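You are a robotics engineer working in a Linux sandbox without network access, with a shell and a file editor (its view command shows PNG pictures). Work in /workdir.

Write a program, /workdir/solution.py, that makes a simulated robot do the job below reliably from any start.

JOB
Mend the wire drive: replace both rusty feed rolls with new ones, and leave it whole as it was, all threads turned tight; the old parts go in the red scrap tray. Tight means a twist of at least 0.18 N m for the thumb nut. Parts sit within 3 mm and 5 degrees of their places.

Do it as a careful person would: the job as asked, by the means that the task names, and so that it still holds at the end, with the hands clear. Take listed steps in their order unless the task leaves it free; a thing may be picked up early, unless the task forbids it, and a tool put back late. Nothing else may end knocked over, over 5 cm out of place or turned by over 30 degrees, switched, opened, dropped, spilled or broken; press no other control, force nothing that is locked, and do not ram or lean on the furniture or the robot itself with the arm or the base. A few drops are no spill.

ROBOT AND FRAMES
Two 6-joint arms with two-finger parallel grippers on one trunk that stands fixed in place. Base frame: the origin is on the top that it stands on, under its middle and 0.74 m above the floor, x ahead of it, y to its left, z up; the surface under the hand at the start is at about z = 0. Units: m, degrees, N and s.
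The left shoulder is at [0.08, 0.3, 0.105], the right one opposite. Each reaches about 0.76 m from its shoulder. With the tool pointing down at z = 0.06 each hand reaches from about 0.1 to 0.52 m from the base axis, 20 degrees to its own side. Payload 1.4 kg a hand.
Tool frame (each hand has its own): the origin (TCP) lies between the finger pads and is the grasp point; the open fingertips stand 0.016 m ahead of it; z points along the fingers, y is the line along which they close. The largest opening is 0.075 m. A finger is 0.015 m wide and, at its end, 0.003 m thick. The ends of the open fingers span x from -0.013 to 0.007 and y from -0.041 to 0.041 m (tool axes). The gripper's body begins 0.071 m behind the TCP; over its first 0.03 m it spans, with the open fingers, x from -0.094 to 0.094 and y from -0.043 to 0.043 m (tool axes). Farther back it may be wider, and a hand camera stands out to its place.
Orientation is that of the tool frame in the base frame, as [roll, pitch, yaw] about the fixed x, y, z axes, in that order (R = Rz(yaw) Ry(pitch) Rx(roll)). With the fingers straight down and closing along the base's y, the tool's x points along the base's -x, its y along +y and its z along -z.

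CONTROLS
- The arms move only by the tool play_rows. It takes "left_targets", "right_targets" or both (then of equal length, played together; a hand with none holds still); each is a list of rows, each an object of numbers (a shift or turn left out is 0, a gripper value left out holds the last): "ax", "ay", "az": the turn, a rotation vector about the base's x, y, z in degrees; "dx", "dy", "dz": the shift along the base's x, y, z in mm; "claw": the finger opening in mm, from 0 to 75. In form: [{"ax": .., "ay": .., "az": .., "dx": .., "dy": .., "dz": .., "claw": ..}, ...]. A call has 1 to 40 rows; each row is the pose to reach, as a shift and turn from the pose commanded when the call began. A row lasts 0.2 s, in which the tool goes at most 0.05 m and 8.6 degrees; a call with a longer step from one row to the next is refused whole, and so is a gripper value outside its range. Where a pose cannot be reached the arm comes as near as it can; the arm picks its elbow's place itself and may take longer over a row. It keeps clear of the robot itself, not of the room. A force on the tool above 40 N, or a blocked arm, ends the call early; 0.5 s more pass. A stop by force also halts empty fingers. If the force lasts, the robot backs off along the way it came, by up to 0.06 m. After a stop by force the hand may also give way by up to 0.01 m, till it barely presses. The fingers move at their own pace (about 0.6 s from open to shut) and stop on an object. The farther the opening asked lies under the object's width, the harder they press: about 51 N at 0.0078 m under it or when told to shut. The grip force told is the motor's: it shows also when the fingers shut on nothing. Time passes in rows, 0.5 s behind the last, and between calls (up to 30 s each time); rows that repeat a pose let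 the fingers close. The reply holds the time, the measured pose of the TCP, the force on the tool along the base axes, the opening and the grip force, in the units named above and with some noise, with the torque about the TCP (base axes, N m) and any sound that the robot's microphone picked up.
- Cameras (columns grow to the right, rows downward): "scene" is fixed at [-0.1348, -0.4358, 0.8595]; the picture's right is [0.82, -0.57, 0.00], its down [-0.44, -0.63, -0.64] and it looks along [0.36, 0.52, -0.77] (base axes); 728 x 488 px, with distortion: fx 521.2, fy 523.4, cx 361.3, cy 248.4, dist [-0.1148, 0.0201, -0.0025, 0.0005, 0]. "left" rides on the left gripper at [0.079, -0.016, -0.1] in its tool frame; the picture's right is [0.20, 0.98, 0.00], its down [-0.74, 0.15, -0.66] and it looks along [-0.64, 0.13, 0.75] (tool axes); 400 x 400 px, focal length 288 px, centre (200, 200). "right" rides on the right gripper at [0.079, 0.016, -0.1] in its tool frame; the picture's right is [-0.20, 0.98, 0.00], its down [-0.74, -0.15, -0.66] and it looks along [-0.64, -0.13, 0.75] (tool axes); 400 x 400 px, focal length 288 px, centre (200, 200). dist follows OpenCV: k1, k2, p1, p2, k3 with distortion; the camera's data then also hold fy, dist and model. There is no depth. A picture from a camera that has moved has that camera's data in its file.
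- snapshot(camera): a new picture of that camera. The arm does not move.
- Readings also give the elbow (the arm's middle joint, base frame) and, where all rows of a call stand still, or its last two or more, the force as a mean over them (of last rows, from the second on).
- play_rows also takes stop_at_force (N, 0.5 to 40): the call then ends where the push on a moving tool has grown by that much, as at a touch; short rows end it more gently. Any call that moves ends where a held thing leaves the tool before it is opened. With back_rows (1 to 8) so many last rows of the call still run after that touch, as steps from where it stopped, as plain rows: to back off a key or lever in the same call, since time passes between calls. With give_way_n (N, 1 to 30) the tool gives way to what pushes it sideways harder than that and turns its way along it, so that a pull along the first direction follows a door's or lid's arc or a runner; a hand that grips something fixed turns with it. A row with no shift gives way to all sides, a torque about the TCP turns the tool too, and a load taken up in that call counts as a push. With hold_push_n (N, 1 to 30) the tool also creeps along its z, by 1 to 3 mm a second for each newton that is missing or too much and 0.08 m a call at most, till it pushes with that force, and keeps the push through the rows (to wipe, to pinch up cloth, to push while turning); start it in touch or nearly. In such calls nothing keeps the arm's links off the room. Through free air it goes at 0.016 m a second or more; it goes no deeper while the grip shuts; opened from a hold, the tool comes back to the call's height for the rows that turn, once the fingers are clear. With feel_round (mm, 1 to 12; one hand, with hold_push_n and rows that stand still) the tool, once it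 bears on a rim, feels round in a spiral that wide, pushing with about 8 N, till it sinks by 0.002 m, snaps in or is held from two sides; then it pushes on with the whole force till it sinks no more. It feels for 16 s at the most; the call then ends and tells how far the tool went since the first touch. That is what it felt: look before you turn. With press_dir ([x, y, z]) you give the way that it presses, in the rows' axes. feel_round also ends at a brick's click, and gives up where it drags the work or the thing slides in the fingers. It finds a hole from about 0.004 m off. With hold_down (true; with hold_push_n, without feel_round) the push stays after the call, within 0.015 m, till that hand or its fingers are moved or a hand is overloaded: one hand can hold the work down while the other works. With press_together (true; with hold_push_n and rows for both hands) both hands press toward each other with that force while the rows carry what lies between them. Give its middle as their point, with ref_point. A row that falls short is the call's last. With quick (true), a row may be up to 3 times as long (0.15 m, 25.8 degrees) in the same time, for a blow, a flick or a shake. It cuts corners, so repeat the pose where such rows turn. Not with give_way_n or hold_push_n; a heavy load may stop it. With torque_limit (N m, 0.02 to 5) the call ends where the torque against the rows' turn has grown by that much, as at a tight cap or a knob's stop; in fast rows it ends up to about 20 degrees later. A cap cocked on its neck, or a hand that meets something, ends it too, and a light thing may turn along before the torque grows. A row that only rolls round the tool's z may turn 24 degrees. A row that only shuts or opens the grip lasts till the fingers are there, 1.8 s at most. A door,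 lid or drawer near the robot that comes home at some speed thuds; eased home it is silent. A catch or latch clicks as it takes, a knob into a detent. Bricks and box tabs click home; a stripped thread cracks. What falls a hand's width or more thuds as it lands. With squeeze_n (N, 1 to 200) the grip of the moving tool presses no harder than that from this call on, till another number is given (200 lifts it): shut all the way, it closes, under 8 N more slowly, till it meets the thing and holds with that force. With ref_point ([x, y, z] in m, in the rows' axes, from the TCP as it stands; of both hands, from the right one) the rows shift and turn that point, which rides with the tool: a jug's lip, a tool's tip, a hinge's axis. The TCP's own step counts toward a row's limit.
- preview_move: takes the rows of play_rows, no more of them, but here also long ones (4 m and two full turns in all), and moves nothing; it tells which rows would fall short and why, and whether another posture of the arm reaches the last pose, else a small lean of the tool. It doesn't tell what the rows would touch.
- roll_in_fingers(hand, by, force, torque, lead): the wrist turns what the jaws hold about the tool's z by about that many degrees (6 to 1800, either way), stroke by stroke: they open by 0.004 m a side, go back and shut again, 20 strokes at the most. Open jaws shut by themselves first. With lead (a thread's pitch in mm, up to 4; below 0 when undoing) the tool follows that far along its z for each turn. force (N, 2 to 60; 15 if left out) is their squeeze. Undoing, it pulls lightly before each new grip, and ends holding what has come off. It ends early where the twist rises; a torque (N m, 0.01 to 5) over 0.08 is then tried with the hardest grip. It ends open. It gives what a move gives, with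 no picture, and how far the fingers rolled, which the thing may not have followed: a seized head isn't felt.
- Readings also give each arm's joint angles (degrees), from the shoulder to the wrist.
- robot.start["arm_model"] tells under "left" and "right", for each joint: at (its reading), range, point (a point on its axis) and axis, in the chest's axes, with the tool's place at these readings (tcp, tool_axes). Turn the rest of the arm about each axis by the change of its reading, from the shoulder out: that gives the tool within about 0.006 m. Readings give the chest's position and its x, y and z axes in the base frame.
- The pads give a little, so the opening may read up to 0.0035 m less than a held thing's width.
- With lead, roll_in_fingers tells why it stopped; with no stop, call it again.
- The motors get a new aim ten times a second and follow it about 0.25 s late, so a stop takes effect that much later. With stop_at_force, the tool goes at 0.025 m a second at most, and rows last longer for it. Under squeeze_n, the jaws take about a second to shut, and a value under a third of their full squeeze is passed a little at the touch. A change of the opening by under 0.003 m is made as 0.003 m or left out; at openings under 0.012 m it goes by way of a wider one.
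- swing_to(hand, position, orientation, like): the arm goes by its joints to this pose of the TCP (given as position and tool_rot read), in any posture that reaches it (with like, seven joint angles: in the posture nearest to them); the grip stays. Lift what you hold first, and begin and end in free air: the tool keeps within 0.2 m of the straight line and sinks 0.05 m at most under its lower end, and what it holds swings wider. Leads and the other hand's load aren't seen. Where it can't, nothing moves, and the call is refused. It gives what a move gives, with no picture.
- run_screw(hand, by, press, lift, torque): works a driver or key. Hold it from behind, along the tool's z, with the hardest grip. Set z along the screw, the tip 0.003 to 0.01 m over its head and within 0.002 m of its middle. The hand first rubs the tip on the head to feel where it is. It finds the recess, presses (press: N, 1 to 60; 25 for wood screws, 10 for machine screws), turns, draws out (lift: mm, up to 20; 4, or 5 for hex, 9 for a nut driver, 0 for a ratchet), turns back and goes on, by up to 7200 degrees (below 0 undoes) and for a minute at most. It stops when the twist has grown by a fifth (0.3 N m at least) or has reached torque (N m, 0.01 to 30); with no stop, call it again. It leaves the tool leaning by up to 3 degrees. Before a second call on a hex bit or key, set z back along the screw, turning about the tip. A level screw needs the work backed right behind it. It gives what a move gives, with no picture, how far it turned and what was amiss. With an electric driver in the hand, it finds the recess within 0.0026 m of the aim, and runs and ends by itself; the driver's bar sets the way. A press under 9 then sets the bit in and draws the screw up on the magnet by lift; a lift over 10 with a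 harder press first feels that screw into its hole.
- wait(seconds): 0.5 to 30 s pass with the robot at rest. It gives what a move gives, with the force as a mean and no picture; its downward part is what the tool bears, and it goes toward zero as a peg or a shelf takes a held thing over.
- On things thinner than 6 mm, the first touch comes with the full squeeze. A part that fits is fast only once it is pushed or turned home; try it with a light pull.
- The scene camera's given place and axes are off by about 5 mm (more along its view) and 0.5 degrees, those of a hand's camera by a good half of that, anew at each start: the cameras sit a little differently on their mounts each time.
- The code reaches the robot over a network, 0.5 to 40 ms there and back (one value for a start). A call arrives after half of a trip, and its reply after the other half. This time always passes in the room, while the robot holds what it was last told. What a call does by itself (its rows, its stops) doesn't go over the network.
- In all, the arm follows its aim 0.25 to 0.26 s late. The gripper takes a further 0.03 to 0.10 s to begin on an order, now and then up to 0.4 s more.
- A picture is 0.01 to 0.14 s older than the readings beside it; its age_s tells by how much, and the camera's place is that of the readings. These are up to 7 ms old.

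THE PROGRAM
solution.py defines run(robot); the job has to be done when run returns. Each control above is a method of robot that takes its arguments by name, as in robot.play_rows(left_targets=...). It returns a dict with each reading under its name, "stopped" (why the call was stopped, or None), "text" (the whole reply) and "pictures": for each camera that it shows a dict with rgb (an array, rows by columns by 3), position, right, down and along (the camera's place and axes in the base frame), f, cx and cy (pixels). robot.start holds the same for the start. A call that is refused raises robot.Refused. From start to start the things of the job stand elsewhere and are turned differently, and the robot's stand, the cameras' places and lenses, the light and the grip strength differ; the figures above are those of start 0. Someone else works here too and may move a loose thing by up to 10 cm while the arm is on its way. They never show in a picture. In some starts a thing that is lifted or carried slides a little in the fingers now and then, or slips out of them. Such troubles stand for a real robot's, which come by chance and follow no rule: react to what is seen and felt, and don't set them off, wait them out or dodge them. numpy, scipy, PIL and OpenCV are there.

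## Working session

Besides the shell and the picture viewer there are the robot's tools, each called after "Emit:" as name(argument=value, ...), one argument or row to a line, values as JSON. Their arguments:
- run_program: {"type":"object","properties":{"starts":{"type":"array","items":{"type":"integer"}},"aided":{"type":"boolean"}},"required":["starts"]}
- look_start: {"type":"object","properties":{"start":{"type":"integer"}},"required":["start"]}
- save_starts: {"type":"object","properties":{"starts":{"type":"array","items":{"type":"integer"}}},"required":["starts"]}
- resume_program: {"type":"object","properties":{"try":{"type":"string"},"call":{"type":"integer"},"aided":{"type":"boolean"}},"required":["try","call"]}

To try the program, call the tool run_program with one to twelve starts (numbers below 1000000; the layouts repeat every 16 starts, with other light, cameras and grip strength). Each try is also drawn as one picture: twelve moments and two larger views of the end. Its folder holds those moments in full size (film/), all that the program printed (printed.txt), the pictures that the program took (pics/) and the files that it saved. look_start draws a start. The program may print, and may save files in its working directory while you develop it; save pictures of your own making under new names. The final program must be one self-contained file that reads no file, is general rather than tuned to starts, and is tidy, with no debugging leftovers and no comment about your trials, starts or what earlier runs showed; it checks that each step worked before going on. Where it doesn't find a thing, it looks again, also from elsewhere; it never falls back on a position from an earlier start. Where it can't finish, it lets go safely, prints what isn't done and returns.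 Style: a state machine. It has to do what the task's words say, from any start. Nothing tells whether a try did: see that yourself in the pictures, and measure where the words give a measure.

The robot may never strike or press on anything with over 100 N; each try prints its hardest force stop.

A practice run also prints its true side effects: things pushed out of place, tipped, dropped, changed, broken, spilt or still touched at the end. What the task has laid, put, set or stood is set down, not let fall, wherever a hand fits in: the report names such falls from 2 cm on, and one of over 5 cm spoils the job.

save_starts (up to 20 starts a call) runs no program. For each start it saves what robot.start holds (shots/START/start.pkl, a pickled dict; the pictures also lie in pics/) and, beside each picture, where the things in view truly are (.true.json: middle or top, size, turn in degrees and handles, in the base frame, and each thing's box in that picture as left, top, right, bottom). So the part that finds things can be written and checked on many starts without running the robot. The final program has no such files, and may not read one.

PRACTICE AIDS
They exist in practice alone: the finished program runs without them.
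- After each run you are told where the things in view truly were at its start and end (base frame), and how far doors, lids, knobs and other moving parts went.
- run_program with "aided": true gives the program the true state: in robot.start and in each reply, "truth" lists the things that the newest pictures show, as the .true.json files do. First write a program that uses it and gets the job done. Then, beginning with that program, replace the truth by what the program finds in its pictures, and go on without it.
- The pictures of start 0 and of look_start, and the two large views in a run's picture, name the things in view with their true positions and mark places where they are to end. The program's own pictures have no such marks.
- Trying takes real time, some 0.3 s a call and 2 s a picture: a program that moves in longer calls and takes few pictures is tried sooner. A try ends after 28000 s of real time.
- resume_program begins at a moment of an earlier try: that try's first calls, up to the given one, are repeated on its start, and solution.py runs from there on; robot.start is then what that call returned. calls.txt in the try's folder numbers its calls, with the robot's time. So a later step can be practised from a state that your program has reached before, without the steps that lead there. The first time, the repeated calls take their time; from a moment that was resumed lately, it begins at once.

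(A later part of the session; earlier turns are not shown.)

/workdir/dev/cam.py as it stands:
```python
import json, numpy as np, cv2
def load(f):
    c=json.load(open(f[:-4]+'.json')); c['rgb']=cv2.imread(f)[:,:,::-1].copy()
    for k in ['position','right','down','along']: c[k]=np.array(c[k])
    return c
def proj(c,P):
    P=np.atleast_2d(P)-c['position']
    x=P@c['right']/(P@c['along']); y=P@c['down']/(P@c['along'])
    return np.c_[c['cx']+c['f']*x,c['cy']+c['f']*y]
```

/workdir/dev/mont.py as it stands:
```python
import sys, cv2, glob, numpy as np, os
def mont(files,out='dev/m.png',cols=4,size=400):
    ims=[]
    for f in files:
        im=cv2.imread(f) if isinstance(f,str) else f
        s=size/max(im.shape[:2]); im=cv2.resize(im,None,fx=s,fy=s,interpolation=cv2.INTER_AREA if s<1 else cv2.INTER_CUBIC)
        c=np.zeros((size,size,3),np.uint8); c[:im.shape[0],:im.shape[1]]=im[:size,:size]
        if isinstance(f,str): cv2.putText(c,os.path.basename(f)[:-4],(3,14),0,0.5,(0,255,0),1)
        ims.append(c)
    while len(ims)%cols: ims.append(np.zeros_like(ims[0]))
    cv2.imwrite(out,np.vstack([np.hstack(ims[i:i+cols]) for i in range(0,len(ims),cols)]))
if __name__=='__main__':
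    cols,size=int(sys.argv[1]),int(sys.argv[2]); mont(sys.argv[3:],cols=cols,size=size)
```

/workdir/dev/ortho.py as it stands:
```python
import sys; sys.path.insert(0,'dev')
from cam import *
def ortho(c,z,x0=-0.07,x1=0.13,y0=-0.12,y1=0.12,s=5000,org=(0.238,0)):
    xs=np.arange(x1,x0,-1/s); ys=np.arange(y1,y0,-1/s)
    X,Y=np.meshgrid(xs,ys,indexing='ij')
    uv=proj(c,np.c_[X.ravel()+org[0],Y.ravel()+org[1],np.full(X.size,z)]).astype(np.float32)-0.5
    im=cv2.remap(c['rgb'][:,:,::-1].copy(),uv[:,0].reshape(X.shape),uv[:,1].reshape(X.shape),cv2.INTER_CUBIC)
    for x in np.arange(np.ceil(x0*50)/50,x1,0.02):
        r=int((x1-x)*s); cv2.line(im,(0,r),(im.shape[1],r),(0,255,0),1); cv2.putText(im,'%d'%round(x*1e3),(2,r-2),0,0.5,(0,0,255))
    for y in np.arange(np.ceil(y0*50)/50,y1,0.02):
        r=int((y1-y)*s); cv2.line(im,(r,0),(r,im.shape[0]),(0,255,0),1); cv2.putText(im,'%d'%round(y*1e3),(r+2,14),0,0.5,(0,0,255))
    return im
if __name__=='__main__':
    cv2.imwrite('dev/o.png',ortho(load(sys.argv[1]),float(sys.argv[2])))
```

View /workdir/dev/m.png

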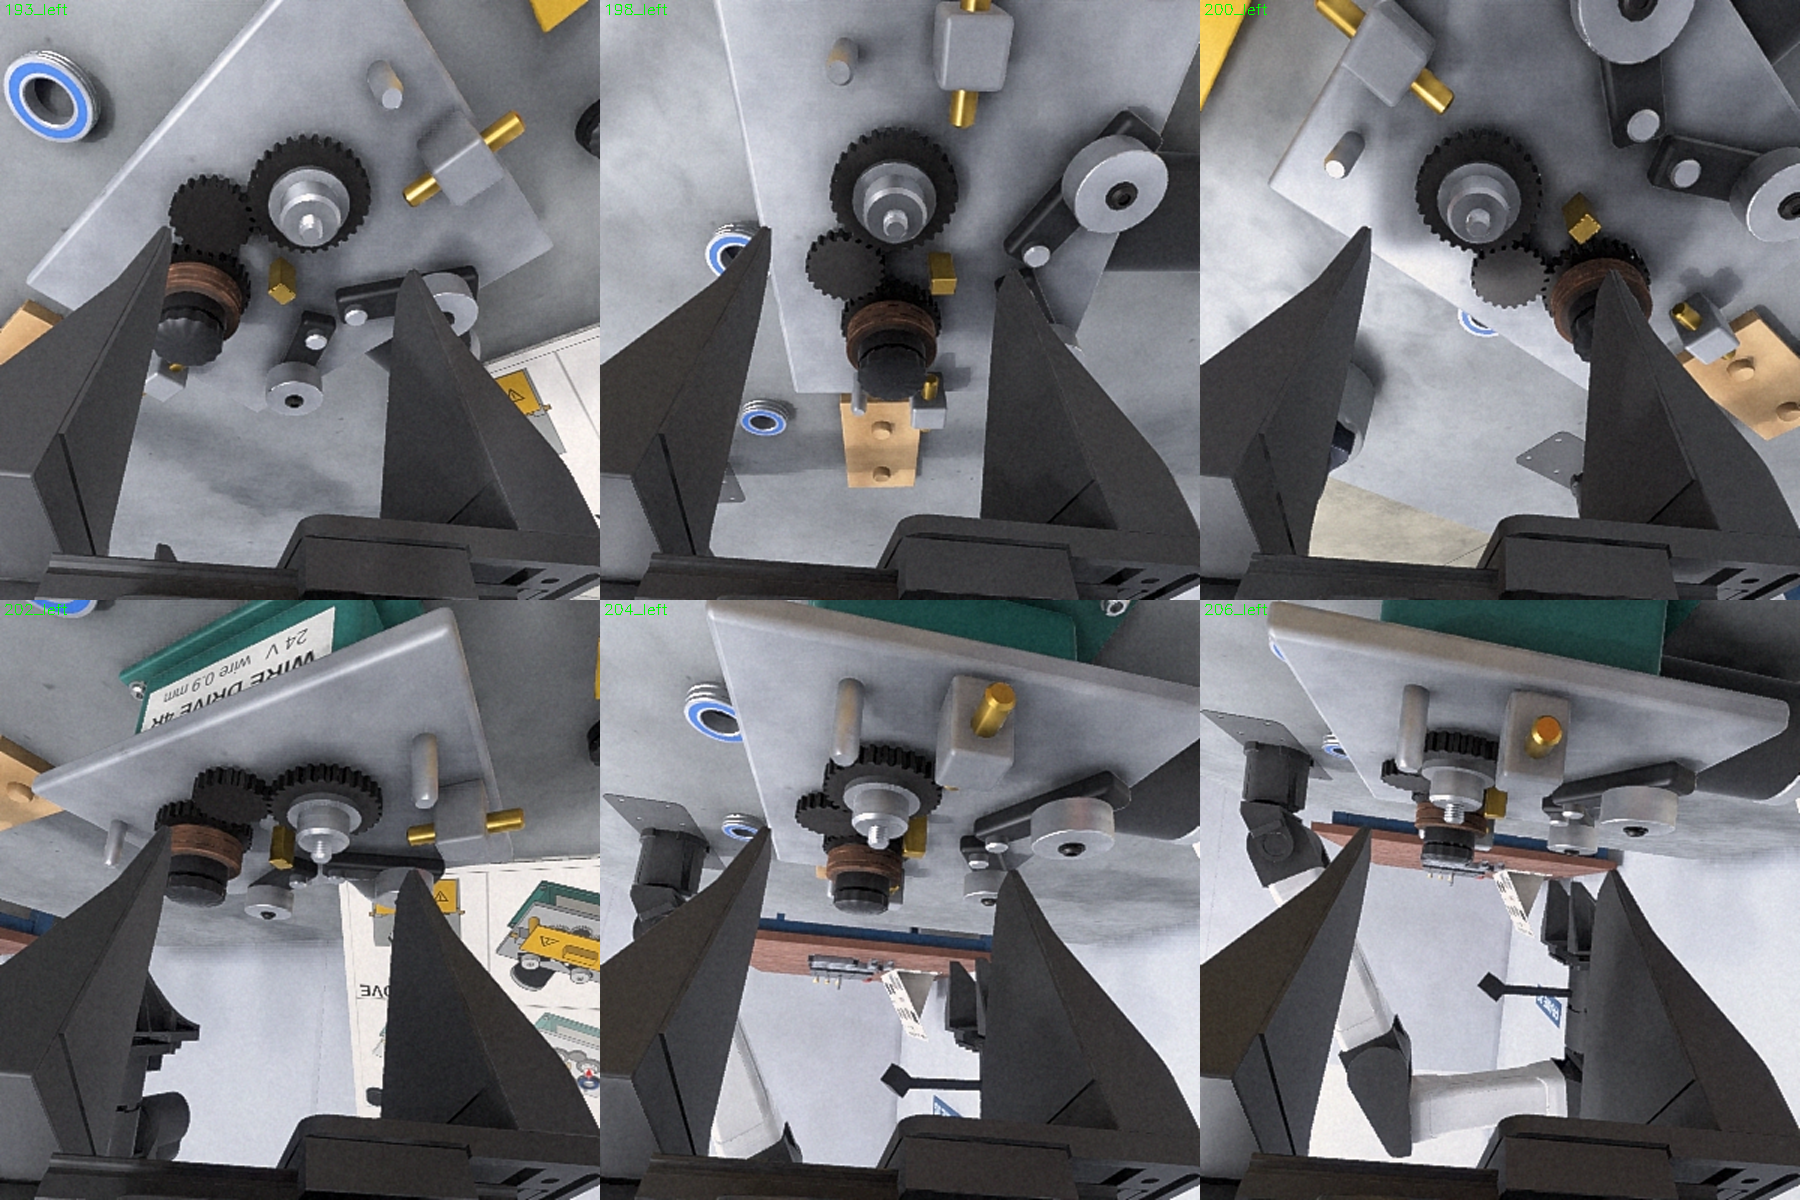

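```bash
cd /workdir; cat > dev/tri.py <<'E'
import sys; sys.path.insert(0,'dev')
from cam import *
np.set_printoptions(precision=1,suppress=True)
obs={193:dict(cFR=(28,283),cBL=(553,245),pinL=(392,98),bo=(518,118),bi=(410,195),pinion=(212,215),block=(283,292),pvL=(355,316),pvR=(316,339),rR=(294,401),stud=(311,233)),
198:dict(pinL=(239,70),bi=(362,124),pvL=(437,256),rL=(522,196),stud=(295,224),pinion=(246,265),block=(343,285),pinR=(259,408),cFR=(195,391)),
200:dict(cFL=(70,184),pinL=(136,168),bi=(243,104),pvL=(443,125),pvR=(486,174),rR=(594,206),stud=(277,224),pinion=(310,276),block=(385,230)),
202:dict(cFR=(33,180),cFL=(443,25),pinL=(427,200),pinR=(113,262),bo=(518,221),bi=(413,238),stud=(320,257),rR=(269,315),pinion=(231,195),block=(282,262),cBL=(515,250)),
204:dict(cFL=(108,15),pinL=(247,158),bo=(400,97),stud=(278,242),rL=(472,248),pvL=(399,246),pvR=(378,260)),
206:dict(cFL=(70,30),cBL=(587,125),bo=(347,130),pinL=(208,163),rL=(434,231),stud=(255,220))}
rays={}
for n,o in obs.items():
    c=load(f'runs/008_start0/pics/{n}_left.png')
    for k,(u,v) in o.items():
        d=c['along']+c['right']*(u/1.5-200)/c['f']+c['down']*(v/1.5-200)/c['f']; rays.setdefault(k,[]).append((c['position'],d/np.linalg.norm(d)))
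for k,rs in rays.items():
    A=sum(np.eye(3)-np.outer(d,d) for p,d in rs); b=sum((np.eye(3)-np.outer(d,d))@p for p,d in rs)
    X=np.linalg.solve(A,b); print(k,(X-[0.238,0,0])*1e3,np.array([np.linalg.norm(np.cross(X-p,d))*1e3 for p,d in rs]))
E
python3 dev/tri.py; python3 dev/ortho.py runs/004_start0/pics/053_left.png 0.09; ls runs/008_start0/pics/21[135]_left.png
```

```text
cFR [-38.9 -94.2  78.7] [3.3 2.6 3.5]
cBL [109.9  97.6  74.6] [2.2 3.1 1.5]
pinL [ -0.8  82.6 105.8] [2.5 1.2 2.7 0.9 0.8 0.9]
bo [ 35.2 105.9  96.7] [1.  1.3 0.7 0.4]
bi [34.4 67.9 98.3] [1.5 1.  3.2 1. ]
pinion [-5.7  3.7 87.8] [2.3 0.2 2.1 0.7]
block [34.9  4.3 99.7] [2.2 0.5 1.9 0.8]
pvL [71.1 16.5 94.7] [2.4 0.6 2.7 0.2]
pvR [70.9 -8.  93.5] [2.1 1.8 1.2]
rR [ 90.  -39.5 103.8] [2.3 2.4 0.5]
stud [ 15.1  37.6 111.3] [2.9 0.8 3.3 1.6 0.4 0.6]
rL [ 88.5  47.8 104.9] [0.6 0.6 0.6]
pinR [ -1.1 -72.6 104.7] [0.8 0.8]
cFL [-38.5  98.1  82.8] [3.1 2.5 1.  0.4]
runs/008_start0/pics/211_left.png
runs/008_start0/pics/213_left.png
runs/008_start0/pics/215_left.png
```

View /workdir/dev/o.png

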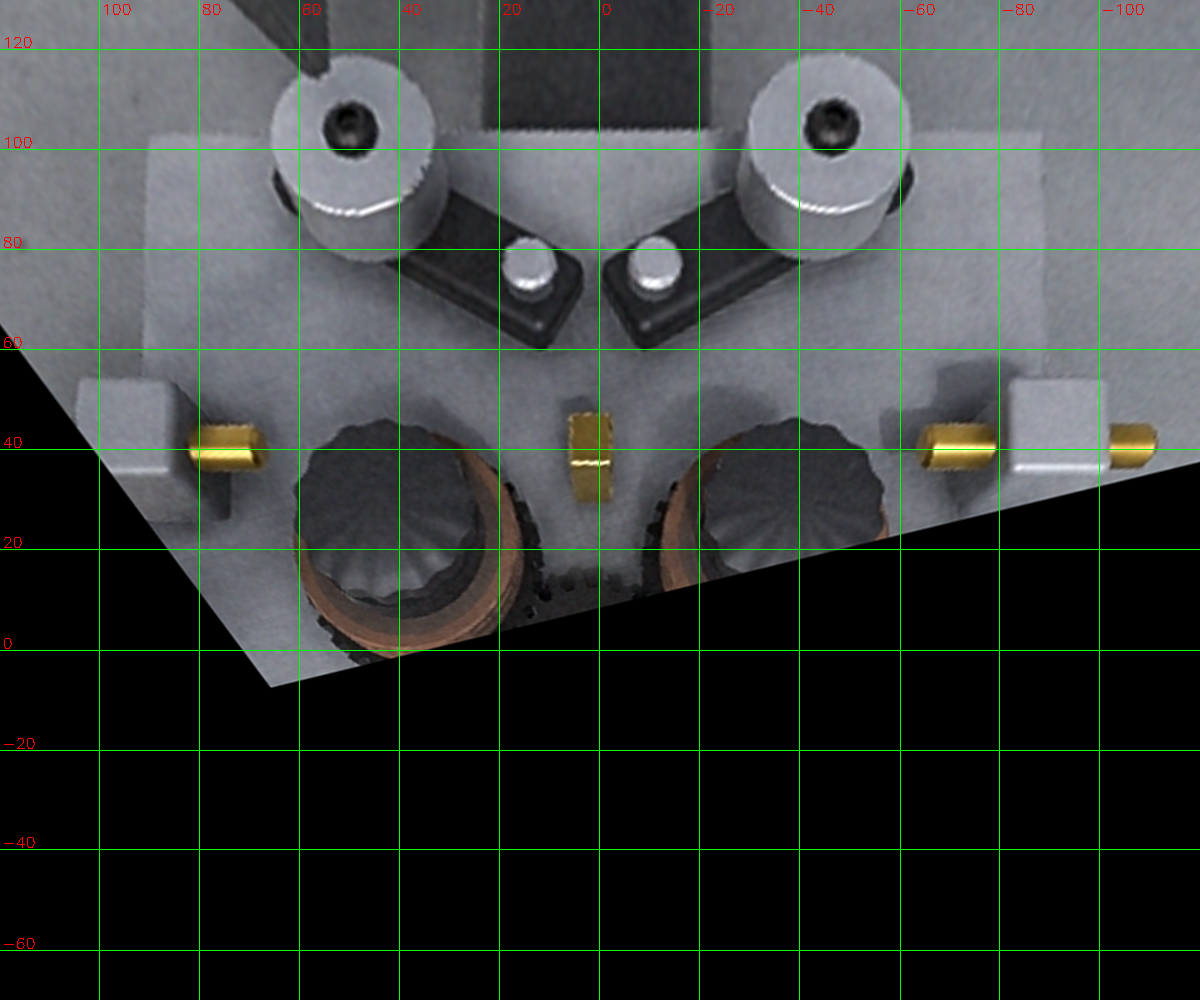

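```bash
cd /workdir; cat > dev/d.py <<'E'
import pickle,sys; sys.path.insert(0,'dev')
from kin import *
import cv2
from mont import mont
np.set_printoptions(precision=4,suppress=True,linewidth=200)
for s in range(16):
    d=pickle.load(open(f'shots/{s}/start.pkl','rb'))
    out=[]
    for side in ['left','right']:
        c=d['pictures'][side]; R=Rot.from_euler('xyz',d[side+'_tool_rot'],degrees=True).as_matrix()
        out.append((c['f'],c['cx'],c.get('dist'),R.T@(c['position']-d[side+'_position']),R.T@c['along']))
    sc=d['pictures']['scene']
    print(s,out,d['left_position'],d['chest position'],sc['rgb'].shape,sc['f'],sc['position'])
mont([f'shots/{s}/pics/000_{side}.png' for s in range(1,13) for side in ['left','right']],cols=6,size=260)
E
python3 dev/d.py | sed 's/array//g'
```

```text
0 [(287.9, 200.0, None, ([ 0.0775, -0.0165, -0.1002]), ([-0.6436,  0.1324,  0.7538])), (287.9, 200.0, None, ([ 0.0775,  0.0167, -0.1012]), ([-0.6435, -0.1344,  0.7535]))] [0.3965, 0.2969, 0.1101] [-0.0001, 0.0002, 0.105] (488, 728, 3) 521.2 [-0.1348 -0.4358  0.8595]
1 [(287.9, 200.0, None, ([ 0.0792, -0.0171, -0.1001]), ([-0.6432,  0.1345,  0.7537])), (287.9, 200.0, None, ([ 0.0793,  0.0152, -0.1009]), ([-0.6432, -0.1319,  0.7541]))] [0.3973, 0.297, 0.1095] [0.0, 0.0001, 0.1052] (488, 728, 3) 592.7 [-0.4426 -0.7786  1.5207]
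2 [(287.9, 200.0, None, ([ 0.0798, -0.0169, -0.1001]), ([-0.6423,  0.1353,  0.7545])), (287.9, 200.0, None, ([ 0.0796,  0.016 , -0.101 ]), ([-0.6422, -0.1314,  0.7552]))] [0.3962, 0.2969, 0.1096] [-0.0001, -0.0, 0.1049] (488, 728, 3) 592.7 [-0.2906 -0.5859  1.1713]
3 [(287.9, 200.0, None, ([ 0.0797, -0.0155, -0.1001]), ([-0.644 ,  0.1338,  0.7533])), (287.9, 200.0, None, ([ 0.0818,  0.0171, -0.0996]), ([-0.6444, -0.1335,  0.7529]))] [0.3979, 0.2967, 0.1007] [0.0001, 0.0001, 0.105] (488, 728, 3) 592.7 [-1.008  -0.709   0.8404]
4 [(287.9, 200.0, None, ([ 0.078 , -0.0166, -0.1002]), ([-0.6431,  0.131 ,  0.7544])), (287.9, 200.0, None, ([ 0.0782,  0.0165, -0.1004]), ([-0.6421, -0.1355,  0.7545]))] [0.3966, 0.2965, 0.1098] [-0.0, 0.0002, 0.105] (488, 728, 3) 592.7 [-1.2283 -1.3257  1.0001]
5 [(287.9, 200.0, None, ([ 0.0779, -0.0158, -0.0999]), ([-0.6422,  0.1338,  0.7548])), (287.9, 200.0, None, ([ 0.0782,  0.017 , -0.1007]), ([-0.6433, -0.133 ,  0.754 ]))] [0.3971, 0.2967, 0.1103] [0.0001, 0.0001, 0.105] (488, 728, 3) 592.7 [-0.1048  0.2792  0.9376]
6 [(287.9, 200.0, None, ([ 0.0778, -0.0165, -0.1   ]), ([-0.6445,  0.1334,  0.7528])), (287.9, 200.0, None, ([ 0.0771,  0.0164, -0.1013]), ([-0.644 , -0.1329,  0.7534]))] [0.3985, 0.2965, 0.1097] [-0.0, -0.0001, 0.1049] (488, 728, 3) 592.7 [-1.0168  1.015   0.4608]
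7 [(287.9, 200.0, None, ([ 0.0789, -0.0168, -0.0998]), ([-0.6418,  0.1325,  0.7553])), (287.9, 200.0, None, ([ 0.0788,  0.0154, -0.1006]), ([-0.6431, -0.1341,  0.754 ]))] [0.3965, 0.2969, 0.1093] [0.0, -0.0001, 0.1051] (488, 728, 3) 558.5 [ 0.0391 -0.4274  0.9603]
8 [(287.9, 200.0, None, ([ 0.078 , -0.0168, -0.1003]), ([-0.6428,  0.133 ,  0.7544])), (287.9, 200.0, None, ([ 0.0774,  0.0157, -0.101 ]), ([-0.6437, -0.133 ,  0.7536]))] [0.3946, 0.2963, 0.1103] [0.0, 0.0002, 0.1052] (488, 728, 3) 471.7 [-0.145  -0.0068  1.0329]
9 [(287.9, 200.0, None, ([ 0.0789, -0.0156, -0.0998]), ([-0.6432,  0.1305,  0.7544])), (287.9, 200.0, None, ([ 0.0792,  0.0171, -0.1004]), ([-0.6434, -0.1361,  0.7534]))] [0.3967, 0.2972, 0.11] [0.0001, -0.0001, 0.1049] (488, 728, 3) 592.7 [-0.4671  0.6908  0.9499]
10 [(287.9, 200.0, None, ([ 0.078 , -0.0162, -0.1002]), ([-0.6416,  0.1344,  0.755 ])), (287.9, 200.0, None, ([ 0.0782,  0.0172, -0.1007]), ([-0.642 , -0.1322,  0.7553]))] [0.3943, 0.2968, 0.1135] [0.0, -0.0001, 0.105] (488, 728, 3) 592.7 [-0.3558 -0.5298  1.136 ]
11 [(287.9, 200.0, None, ([ 0.0785, -0.0152, -0.0998]), ([-0.6435,  0.1344,  0.7535])), (287.9, 200.0, None, ([ 0.0787,  0.0179, -0.1013]), ([-0.6436, -0.1323,  0.7539]))] [0.3978, 0.2965, 0.1097] [0.0001, 0.0001, 0.105] (488, 728, 3) 592.7 [-1.2604  1.2947  1.296 ]
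12 [(287.9, 200.0, None, ([ 0.078 , -0.0153, -0.0999]), ([-0.6421,  0.1331,  0.755 ])), (287.9, 200.0, None, ([ 0.0788,  0.0179, -0.1012]), ([-0.643 , -0.1334,  0.7542]))] [0.3971, 0.2964, 0.1161] [-0.0, -0.0001, 0.1051] (488, 728, 3) 592.7 [-0.5088  0.86    0.5118]
13 [(287.9, 200.0, None, ([ 0.0787, -0.0171, -0.1001]), ([-0.6421,  0.1331,  0.7551])), (287.9, 200.0, None, ([ 0.0787,  0.0153, -0.1007]), ([-0.6431, -0.1342,  0.7539]))] [0.3965, 0.2967, 0.1019] [-0.0001, 0.0001, 0.1049] (488, 728, 3) 527.6 [-0.0744 -0.5485  0.8464]
14 [(287.9, 200.0, None, ([ 0.079 , -0.0156, -0.1   ]), ([-0.6429,  0.1326,  0.7545])), (287.9, 200.0, None, ([ 0.0793,  0.0174, -0.1009]), ([-0.6434, -0.1333,  0.7539]))] [0.3984, 0.2966, 0.1092] [-0.0001, 0.0001, 0.1049] (488, 728, 3) 592.7 [-0.466   0.7795  1.5065]
15 [(287.9, 200.0, None, ([ 0.0764, -0.0164, -0.0978]), ([-0.6434,  0.1342,  0.7537])), (287.9, 200.0, None, ([ 0.078 ,  0.0159, -0.1008]), ([-0.6434, -0.1318,  0.7541]))] [0.3964, 0.2965, 0.1106] [-0.0002, -0.0, 0.1051] (488, 728, 3) 592.7 [-0.2353  0.6092  0.7844]
```

View /workdir/dev/m.png

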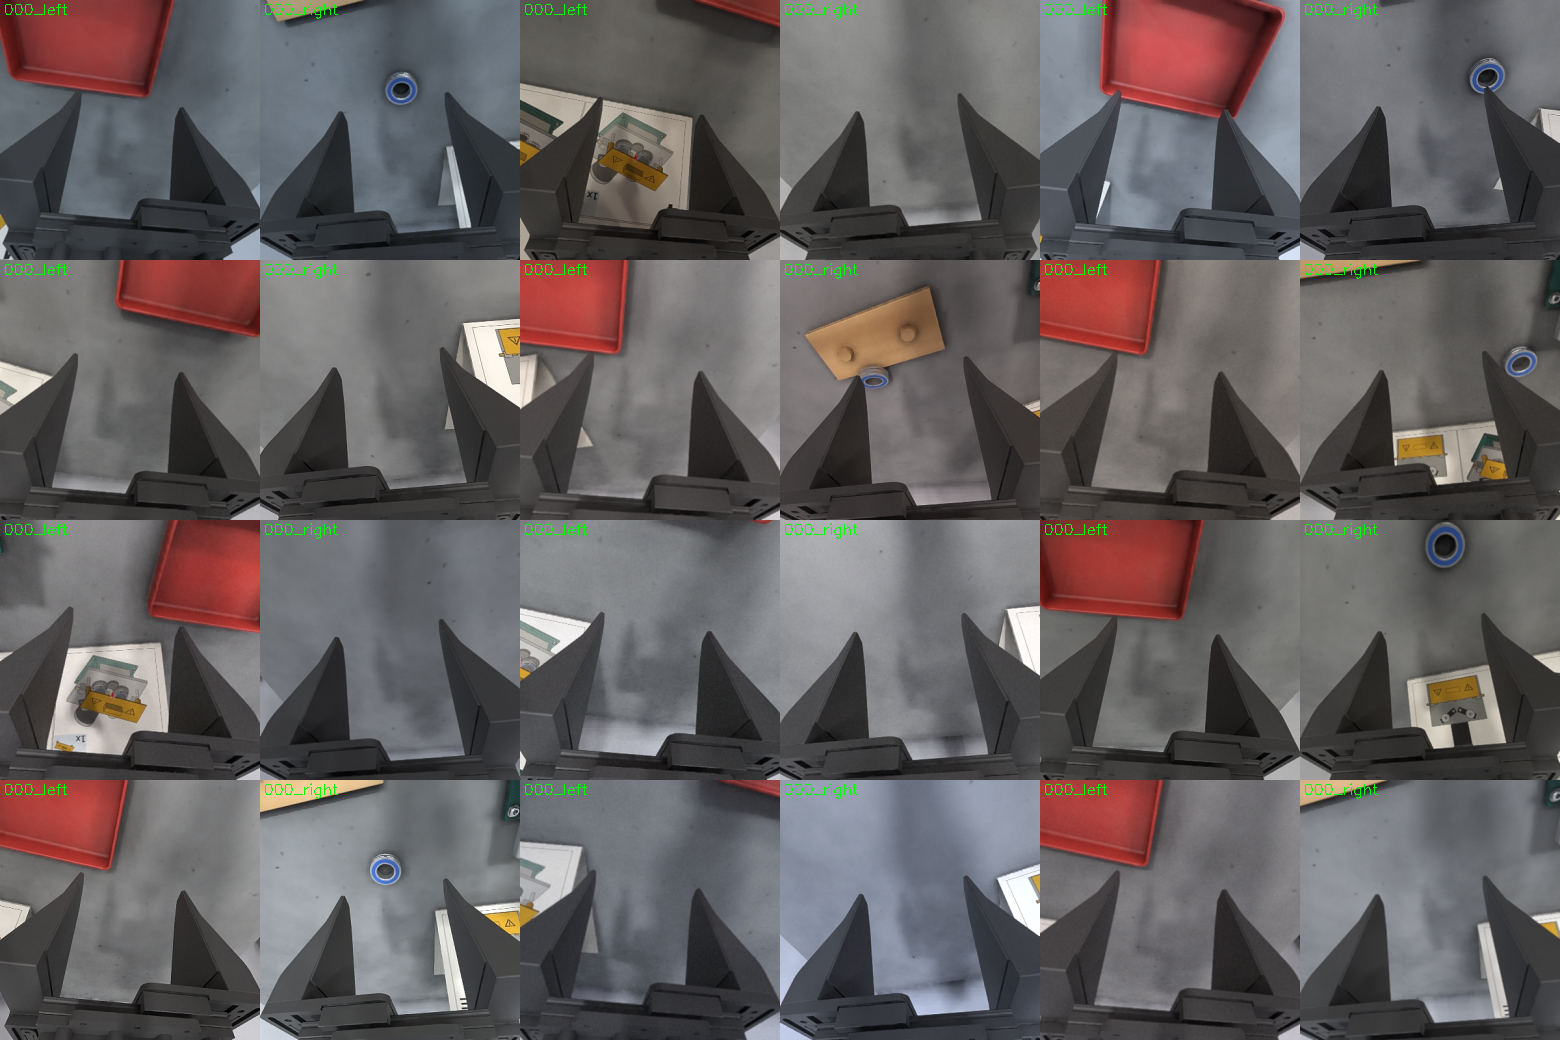

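```bash
cd /workdir; mkdir -p src; cat > src/00_head.py <<'E'
"""Replace the two feed rolls of the wire drive.

The program is a state machine (see Job at the end).  The hand cameras are the
measuring instruments: solid models of the drive and of its parts are fitted to
the edges in their pictures, which gives the true pose of the hand beside the
drive and of whatever the hand is about to take or already holds.
"""
import cv2
import numpy as np
from scipy import ndimage
from scipy.spatial.transform import Rotation

MM = 1e-3
UP = np.array([0.0, 0.0, 1.0])


# ---------------------------------------------------------------------------
# Poses (4 x 4 matrices)
# ---------------------------------------------------------------------------

def pose(position=(0, 0, 0), axes=None):
    T = np.eye(4)
    T[:3, 3] = position
    if axes is not None:
        T[:3, :3] = axes
    return T


def inv(T):
    return pose(-T[:3, :3].T @ T[:3, 3], T[:3, :3].T)


def apply(T, points):
    return np.asarray(points) @ T[:3, :3].T + T[:3, 3]


def turn(rotvec):
    return Rotation.from_rotvec(rotvec).as_matrix()


def turn_z(degrees):
    return turn(np.radians(degrees) * UP)


def rotvec(axes):
    return Rotation.from_matrix(axes).as_rotvec()


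def small(v):
    """The pose of a shift v[:3] and a turn v[3:]."""
    return pose(v[:3], turn(v[3:]))


def unsmall(T):
    return np.r_[T[:3, 3], rotvec(T[:3, :3])]


def shifted(T, shift):
    return pose(T[:3, 3] + shift, T[:3, :3])


def turned_about(T, point, axes):
    return pose(point + axes @ (T[:3, 3] - point), axes @ T[:3, :3])


def unit(v):
    return v / np.maximum(np.linalg.norm(v, axis=-1, keepdims=True), 1e-12)


def turn_between(a, b):
    """The shortest turn that takes direction a to direction b."""
    axis = np.cross(a, b)
    return turn(unit(axis) * np.arctan2(np.linalg.norm(axis), a @ b))


def angle_between(a, b):
    return np.degrees(np.arctan2(np.linalg.norm(np.cross(a, b)), a @ b))


def heading(v):
    return np.degrees(np.arctan2(v[1], v[0]))


def wrap(degrees, period=360.0):
    return (degrees + period / 2) % period - period / 2


def flat(v):
    return np.array([v[0], v[1], 0.0])


def gap(a, b):
    """The level distance between two points."""
    return float(np.hypot(a[0] - b[0], a[1] - b[1]))


E
cat > src/10_solids.py <<'E'
# ---------------------------------------------------------------------------
# Solid models
# ---------------------------------------------------------------------------

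GREY, BLACK, YELLOW, RUST, BLUE, GREEN, RED, STEEL = range(8)
# Look of each material beside the grey bench: log brightness, redness, yellowness.
LOOKS = np.array([[0.0, 0.0, 0.0], [-1.2, 0.0, 0.0], [0.1, 0.25, 1.5], [-0.4, 0.4, 0.4],
                  [0.0, -0.35, -0.65], [-0.9, -1.0, -0.3], [-0.4, 1.2, 0.6], [0.1, 0.0, 0.0]])
ALONG_X = turn([0, np.pi / 2, 0])
ALONG_Y = turn([np.pi / 2, 0, 0])


class Solid:
    """A box, or a tube about its own z.  Sizes are half sizes; of a tube: radius, bore, length."""

    def __init__(self, is_box, frame, size, material, weight):
        self.is_box, self.frame, self.size = is_box, frame, np.asarray(size, float)
        self.material, self.weight = material, weight

    def moved(self, T, weight=1.0):
        return Solid(self.is_box, T @ self.frame, self.size, self.material, self.weight * weight)

    def hit(self, origin, rays):
        """How far each ray goes till it meets the solid (inf if it misses), and the face met."""
        o = (origin - self.frame[:3, 3]) @ self.frame[:3, :3]
        d = rays @ self.frame[:3, :3]
        d = np.where(np.abs(d) < 1e-9, 1e-9, d)
        slab_in = (-np.sign(d) * self.size - o) / d
        slab_out = (np.sign(d) * self.size - o) / d
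        if self.is_box:
            near = slab_in.max(1)
            return np.where((near < slab_out.min(1)) & (near > 0), near, np.inf), slab_in.argmax(1)
        a, b, c = d[:, 0] ** 2 + d[:, 1] ** 2, d[:, :2] @ o[:2], o[:2] @ o[:2]
        root = b * b - a * (c - self.size[0] ** 2)
        half = np.sqrt(np.maximum(root, 0))
        near = np.maximum((-b - half) / a, slab_in[:, 2])
        far = np.minimum((-b + half) / a, slab_out[:, 2])
        face = np.where(near > slab_in[:, 2], 0, 2)
        if self.size[1] > 0:
            in_bore = a * near ** 2 + 2 * b * near + c < self.size[1] ** 2
            wall = (-b + np.sqrt(np.maximum(b * b - a * (c - self.size[1] ** 2), 0))) / a
            near, face = np.where(in_bore, wall, near), np.where(in_bore, 1, face)
        return np.where((root > 0) & (near < far) & (near > 0), near, np.inf), face

    def outline(self, eye, step):
        """Points along the edges and contours, their tangents, and which edge each lies on."""
        lines, circles = [], []
        if self.is_box:
            for i in range(3):
                for s, t in ((1, 1), (1, -1), (-1, 1), (-1, -1)):
                    middle = np.roll([0.0, s, t], i) * self.size
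                    lines.append((middle, np.eye(3)[i], self.size[i]))
        else:
            radius, bore, length = self.size
            circles = [(r, z) for r in (radius, bore) if r > 0 for z in (length, -length)]
            o = (eye - self.frame[:3, 3]) @ self.frame[:3, :3]
            if np.hypot(o[0], o[1]) > radius:
                spread = np.arccos(radius / np.hypot(o[0], o[1]))
                for a in np.arctan2(o[1], o[0]) + np.array([spread, -spread]):
                    lines.append((radius * np.array([np.cos(a), np.sin(a), 0]), UP, length))
        points, tangents = [np.zeros((0, 3))], [np.zeros((0, 3))]
        for middle, along, length in lines:
            n = int(2 * length / step)
            points.append(middle + np.outer((np.arange(n) - (n - 1) / 2) * step, along))
            tangents.append(np.tile(along, (n, 1)))
        for r, z in circles:
            a = np.linspace(0, 2 * np.pi, max(10, int(2 * np.pi * r / step)), endpoint=False)
            points.append(np.c_[r * np.cos(a), r * np.sin(a), np.full(len(a), z)])
            tangents.append(np.c_[-np.sin(a), np.cos(a), np.zeros(len(a))])
        edge = np.concatenate([np.full(len(p), i) for i, p in enumerate(points)])
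        return apply(self.frame, np.vstack(points)), np.vstack(tangents) @ self.frame[:3, :3].T, edge


def box(x, y, size_x, size_y, z0, z1, material, weight=1.0, yaw=0.0):
    frame = pose(np.array([x, y, (z0 + z1) / 2]) * MM, turn_z(yaw))
    return Solid(True, frame, np.array([size_x, size_y, z1 - z0]) * MM / 2, material, weight)


def disc(x, y, radius, z0, z1, material, weight=1.0, bore=0.0):
    frame = pose(np.array([x, y, (z0 + z1) / 2]) * MM)
    return Solid(False, frame, np.array([radius, bore, (z1 - z0) / 2]) * MM, material, weight)


def rod(middle, axes, radius, length, material, weight=1.0):
    return Solid(False, pose(np.array(middle) * MM, axes), np.array([radius, 0, length / 2]) * MM,
                 material, weight)


def placed(solids, T, weight=1.0):
    """The solids at pose T; with weight 0 they only hide what lies behind them."""
    return [s.moved(T, weight) for s in solids]


def cast(solids, origin, rays):
    """For each ray the depth, the index of the solid met (-1 for none) and its face."""
    depth = np.full(len(rays), np.inf)
    index, face = np.full(len(rays), -1), np.zeros(len(rays), int)
    for i, solid in enumerate(solids):
        d, f = solid.hit(origin, rays)
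        nearer = d < depth
        depth[nearer], index[nearer], face[nearer] = d[nearer], i, f[nearer]
    return depth, index, face


E
cat > dev/model0.py <<'E'
P0=dict(plx0=-38,plx1=110,ply=95,plz0=68,plz1=78,piny=77,pinr=4,pinz=105,
 gbx=36,gby=86,gbsx=18,gbsy=17,gbz=106,tz=96.5,tr=4,ty0=63,ty1=102,cbx=36,cbsx=10,cbsy=8,cbz=100,
 pnx=-5,pnr=15.5,pnz0=78,pnz=88,gr=23.5,gz0=78,gz=88,flr=15,flz=90,hr=11,hz=101,sr=4,sz=111,
 pvx=71,pvy=12,pvr=4.8,pvz=94,rx=89.5,ry=44,rr=14.5,rz0=92,rz=103,scr=5,scz=105,aw=17,a0=-9,a1=52,az0=80,az1=90,
 rollr=20,nutr=14,nutz=118,nutr0=13,nutzm=109,
 fx0=-30,fx1=80,fy=70,fz=5,bx0=-22,bx1=72,by=58,mz=35,mr=28,mx1=180,
 gdx=36,gdy=88,gdz0=124,gdz1=126,hdx=8,hdy=25,hdz=144,legr=7.5)
def drive_model(p,rolls=(RUST,RUST),nuts=(1,1),guard=False):
    g=type('P',(),p)
    S=[box((g.plx0+g.plx1)/2,0,g.plx1-g.plx0,2*g.ply,g.plz0,g.plz1,STEEL,0.5),
       box(g.cbx,0,g.cbsx,g.cbsy,78,g.cbz,YELLOW),
       disc(g.pnx,0,g.pnr,g.pnz0,g.pnz,BLACK,0.5),
       box((g.fx0+g.fx1)/2,0,g.fx1-g.fx0,2*g.fy,0,g.fz,GREEN,0.5),
       box((g.bx0+g.bx1)/2,0,g.bx1-g.bx0,2*g.by,0,g.plz0,GREEN,0.3),
       rod(((70+g.mx1)/2,0,g.mz),ALONG_X,g.mr,g.mx1-70,BLACK,0.0)]
    for i,s in enumerate((1,-1)):
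        ang=np.degrees(np.arctan2(s*(g.ry-g.pvy),g.rx-g.pvx)); m=(g.a0+g.a1)/2
        S+=[disc(0,s*g.piny,g.pinr,78,g.pinz,STEEL,0.3),
            box(g.gbx,s*g.gby,g.gbsx,g.gbsy,78,g.gbz,STEEL,0.3),
            rod((g.gbx,s*(g.ty0+g.ty1)/2,g.tz),ALONG_Y,g.tr,g.ty1-g.ty0,YELLOW),
            disc(16,s*33,g.gr,g.gz0,g.gz,BLACK,0.5),
            disc(16,s*33,g.flr,g.gz,g.flz,STEEL),disc(16,s*33,g.hr,g.flz,g.hz,STEEL,0.5),disc(16,s*33,g.sr,g.hz,g.sz,STEEL,0.3),
            box(g.pvx+m*np.cos(np.radians(ang)),s*g.pvy+m*np.sin(np.radians(ang)),g.a1-g.a0,g.aw,g.az0,g.az1,BLACK,1,ang),
            disc(g.pvx,s*g.pvy,g.pvr,g.az1,g.pvz,STEEL),
            disc(g.rx,s*g.ry,g.rr,g.rz0,g.rz,STEEL),disc(g.rx,s*g.ry,g.scr,g.rz,g.scz,BLACK)]
        if rolls[i] is not None: S+=[disc(16,s*33,g.rollr,90,102,RUST,1,11.2)]
        if nuts[i]: S+=[disc(16,s*33,g.nutr0,102,g.nutzm,BLACK),disc(16,s*33,g.nutr,g.nutzm,g.nutz,BLACK,0.5)]
        if guard: S+=[disc(0,s*g.piny,g.legr,78,g.gdz0,YELLOW)]
    if guard: S+=[box(0,0,2*g.gdx,2*g.gdy,g.gdz0,g.gdz1,YELLOW),box(0,0,2*g.hdx,2*g.hdy,g.gdz1,g.hdz,YELLOW,0.3)]
    return S
E
cat > dev/chk.py <<'E'
import pickle,sys,glob
exec(open('src/00_head.py').read())
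np.set_printoptions(precision=4,suppress=True,linewidth=200)
L=pickle.load(open('runs/004_start0/log.pkl','rb'))
last=None
for tag,r,k in L:
    if tag=='go': last=r
    if tag=='snap':
        s=k['side']; c=r['pictures'][s]
        T=pose(last[s+'_position'],Rotation.from_euler('xyz',last[s+'_tool_rot'],degrees=True).as_matrix())
        C=pose(c['position'],np.c_[c['right'],c['down'],c['along']])
        M=inv(T)@C; print(s,M[:3,3]*1e3,np.degrees(rotvec(M[:3,:3])),c['age_s'],r['taken'])
E
python3 dev/chk.py | sed -n '1~2p'
```

```text
left [  78.0498  -15.3081 -100.0824] [-34.4449 -28.0062  74.6954] 0.036 
left [  77.445   -16.7478 -100.0903] [-34.3085 -28.0784  74.5785] 0.045 
left [  79.6739  -15.8135 -100.1726] [-34.4184 -27.9278  74.7499] 0.041 
left [ 78.2425 -15.4508 -99.6857] [-34.4798 -28.0457  74.6969] 0.03 
left [ 77.3539 -16.2363 -99.5002] [-34.3557 -28.0879  74.6041] 0.02 
left [ 77.9406 -15.571  -99.9137] [-34.4398 -27.9806  74.7276] 0.019 
left [ 79.1009 -15.309  -99.722 ] [-34.4171 -27.9254  74.7666] 0.028 
right [  77.7094   15.5575 -100.9992] [-29.3824 -36.2808  96.7818] 0.02 
right [  78.0398   17.3083 -101.0667] [-29.5905 -36.3639  96.7632] 0.029 
right [  79.4171   15.218  -101.209 ] [-29.3881 -36.166   96.8096] 0.025 
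right [  77.4554   15.5591 -100.7244] [-29.4646 -36.3205  96.756 ] 0.034 
right [  77.3052   16.7545 -100.9859] [-29.5005 -36.333   96.7592] 0.044 
right [  77.3808   15.2036 -100.524 ] [-29.4783 -36.251   96.7409] 0.019 
right [  78.1974   14.7356 -100.4375] [-29.4499 -36.1833  96.7709] 0.042 
```

```bash
cd /workdir; cat > dev/f1.py <<'E'
import pickle,sys,glob
exec(open('src/00_head.py').read())
np.set_printoptions(precision=4,suppress=True,linewidth=200)
Ms={'left':[], 'right':[]}
for s in range(16):
    d=pickle.load(open(f'shots/{s}/start.pkl','rb'))
    for side in Ms:
        c=d['pictures'][side]; T=pose(d[side+'_position'],Rotation.from_euler('xyz',d[side+'_tool_rot'],degrees=True).as_matrix())
        Ms[side].append(unsmall(inv(T)@pose(c['position'],np.c_[c['right'],c['down'],c['along']])))
for side in Ms:
    m=np.mean(Ms[side],0); print(side,m,np.std(Ms[side],0)); print(small(m))
d=pickle.load(open(f'shots/8/start.pkl','rb'))
im=d['pictures']['left']['rgb'][:,:,::-1]
im=(255*(im/255.)**0.6).astype(np.uint8)
im=cv2.resize(im[120:400],None,fx=3.5,fy=3.5,interpolation=cv2.INTER_CUBIC)
C=inv(small(np.mean(Ms['left'],0)))
for sy in (1,-1):
    for z in range(16,-70,-16):
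        for x in range(-40,41,10):
            p=apply(C,np.array([x,sy*37.5,z])*MM); u=(200+287.9*p[:2]/p[2]-[0,120])*3.5
            cv2.circle(im,tuple(u.astype(int)),2,(0,255,0) if x else (0,0,255),-1)
cv2.imwrite('dev/c1.png',im)
E
python3 dev/f1.py
```

```text
left [ 0.0784 -0.0163 -0.0999 -0.5994 -0.488   1.3035] [0.0008 0.0006 0.0006 0.0014 0.0012 0.0012]
[[ 0.2031 -0.7385 -0.6429  0.0784]
 [ 0.9792  0.1533  0.1333 -0.0163]
 [ 0.0002 -0.6566  0.7543 -0.0999]
 [ 0.      0.      0.      1.    ]]
right [ 0.0787  0.0165 -0.1008 -0.515  -0.6329  1.6895] [0.0011 0.0009 0.0004 0.0011 0.0014 0.0013]
[[-0.2027 -0.7384 -0.6432  0.0787]
 [ 0.9792 -0.1527 -0.1333  0.0165]
 [ 0.0002 -0.6569  0.754  -0.1008]
 [ 0.      0.      0.      1.    ]]
```

View /workdir/dev/c1.png

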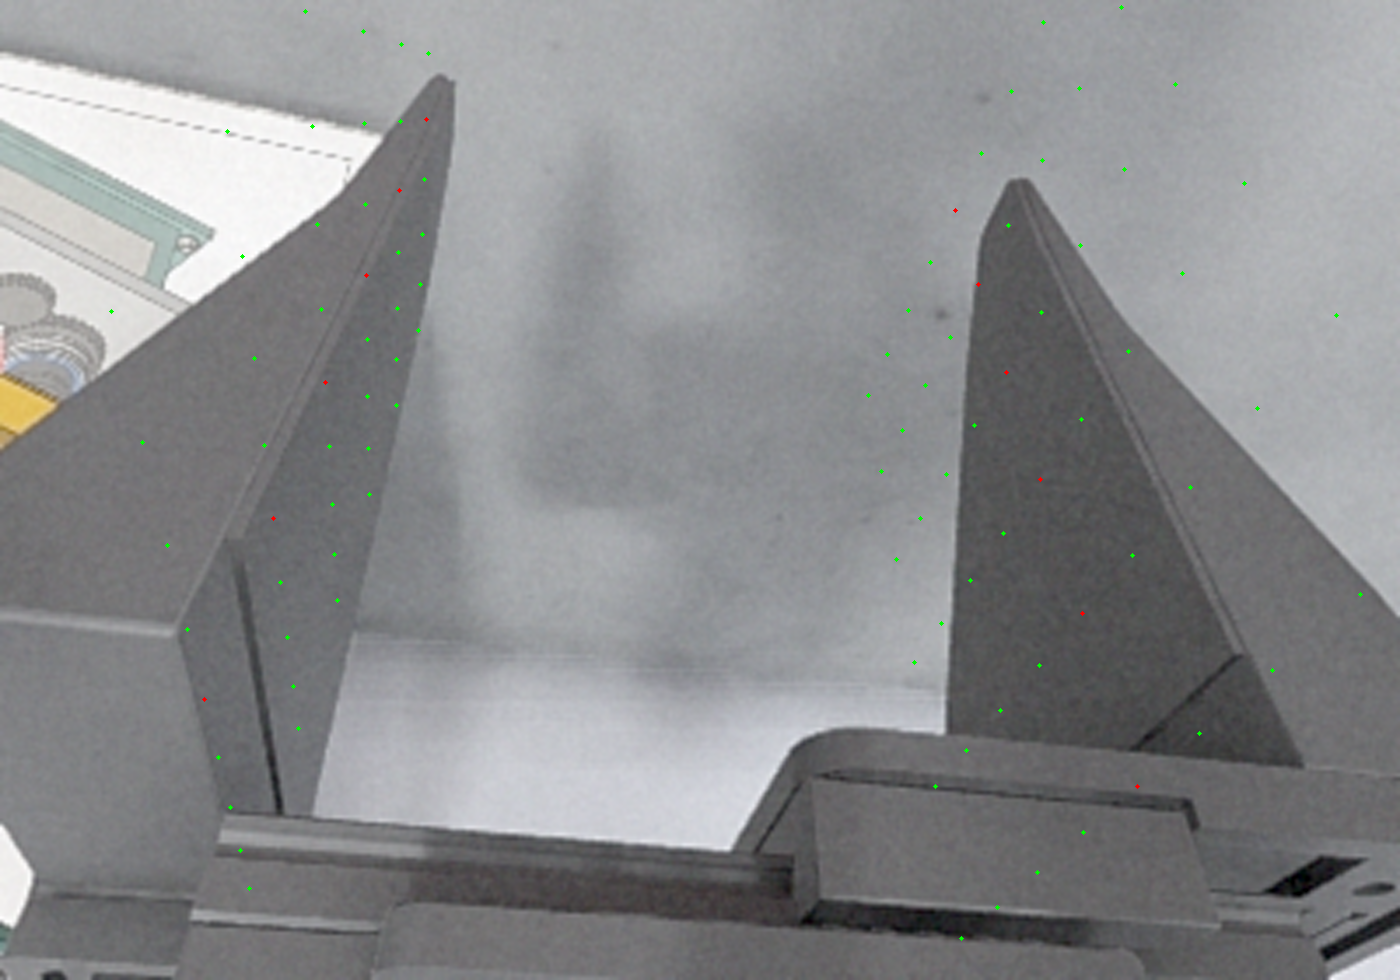

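Emit:
save_starts(
  starts=[16,17,18,19,20,21,22,23,24,25,26,27,28,29,30,31,32,33,34,35],
)

```text
shots/16: start.pkl, pics/000_scene.true.json, pics/000_right.true.json, pics/000_left.true.json
shots/17: start.pkl, pics/000_scene.true.json, pics/000_right.true.json, pics/000_left.true.json
shots/18: start.pkl, pics/000_scene.true.json, pics/000_right.true.json, pics/000_left.true.json
shots/19: start.pkl, pics/000_scene.true.json, pics/000_right.true.json, pics/000_left.true.json
shots/20: start.pkl, pics/000_scene.true.json, pics/000_right.true.json, pics/000_left.true.json
shots/21: start.pkl, pics/000_scene.true.json, pics/000_right.true.json, pics/000_left.true.json
shots/22: start.pkl, pics/000_scene.true.json, pics/000_right.true.json, pics/000_left.true.json
shots/23: start.pkl, pics/000_scene.true.json, pics/000_right.true.json, pics/000_left.true.json
shots/24: start.pkl, pics/000_scene.true.json, pics/000_right.true.json, pics/000_left.true.json
shots/25: start.pkl, pics/000_scene.true.json, pics/000_right.true.json, pics/000_left.true.json
shots/26: start.pkl, pics/000_scene.true.json, pics/000_right.true.json, pics/000_left.true.json
shots/27: start.pkl, pics/000_scene.true.json, pics/000_right.true.json, pics/000_left.true.json
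shots/28: start.pkl, pics/000_scene.true.json, pics/000_right.true.json, pics/000_left.true.json
shots/29: start.pkl, pics/000_scene.true.json, pics/000_right.true.json, pics/000_left.true.json
shots/30: start.pkl, pics/000_scene.true.json, pics/000_right.true.json, pics/000_left.true.json
shots/31: start.pkl, pics/000_scene.true.json, pics/000_right.true.json, pics/000_left.true.json
shots/32: start.pkl, pics/000_scene.true.json, pics/000_right.true.json, pics/000_left.true.json
shots/33: start.pkl, pics/000_scene.true.json, pics/000_right.true.json, pics/000_left.true.json
shots/34: start.pkl, pics/000_scene.true.json, pics/000_right.true.json, pics/000_left.true.json
shots/35: start.pkl, pics/000_scene.true.json, pics/000_right.true.json, pics/000_left.true.json
```

Emit:
save_starts(
  starts=[36,37,38,39,40,41,42,43,44,45,46,47,48,49,50,51,52,53,54,55],
)

```text
shots/36: start.pkl, pics/000_scene.true.json, pics/000_right.true.json, pics/000_left.true.json
shots/37: start.pkl, pics/000_scene.true.json, pics/000_right.true.json, pics/000_left.true.json
shots/38: start.pkl, pics/000_scene.true.json, pics/000_right.true.json, pics/000_left.true.json
shots/39: start.pkl, pics/000_scene.true.json, pics/000_right.true.json, pics/000_left.true.json
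shots/40: start.pkl, pics/000_scene.true.json, pics/000_right.true.json, pics/000_left.true.json
shots/41: start.pkl, pics/000_scene.true.json, pics/000_right.true.json, pics/000_left.true.json
shots/42: start.pkl, pics/000_scene.true.json, pics/000_right.true.json, pics/000_left.true.json
shots/43: start.pkl, pics/000_scene.true.json, pics/000_right.true.json, pics/000_left.true.json
shots/44: start.pkl, pics/000_scene.true.json, pics/000_right.true.json, pics/000_left.true.json
shots/45: start.pkl, pics/000_scene.true.json, pics/000_right.true.json, pics/000_left.true.json
shots/46: start.pkl, pics/000_scene.true.json, pics/000_right.true.json, pics/000_left.true.json
shots/47: start.pkl, pics/000_scene.true.json, pics/000_right.true.json, pics/000_left.true.json
shots/48: start.pkl, pics/000_scene.true.json, pics/000_right.true.json, pics/000_left.true.json
shots/49: start.pkl, pics/000_scene.true.json, pics/000_right.true.json, pics/000_left.true.json
shots/50: start.pkl, pics/000_scene.true.json, pics/000_right.true.json, pics/000_left.true.json
shots/51: start.pkl, pics/000_scene.true.json, pics/000_right.true.json, pics/000_left.true.json
shots/52: start.pkl, pics/000_scene.true.json, pics/000_right.true.json, pics/000_left.true.json
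shots/53: start.pkl, pics/000_scene.true.json, pics/000_right.true.json, pics/000_left.true.json
shots/54: start.pkl, pics/000_scene.true.json, pics/000_right.true.json, pics/000_left.true.json
shots/55: start.pkl, pics/000_scene.true.json, pics/000_right.true.json, pics/000_left.true.json
```

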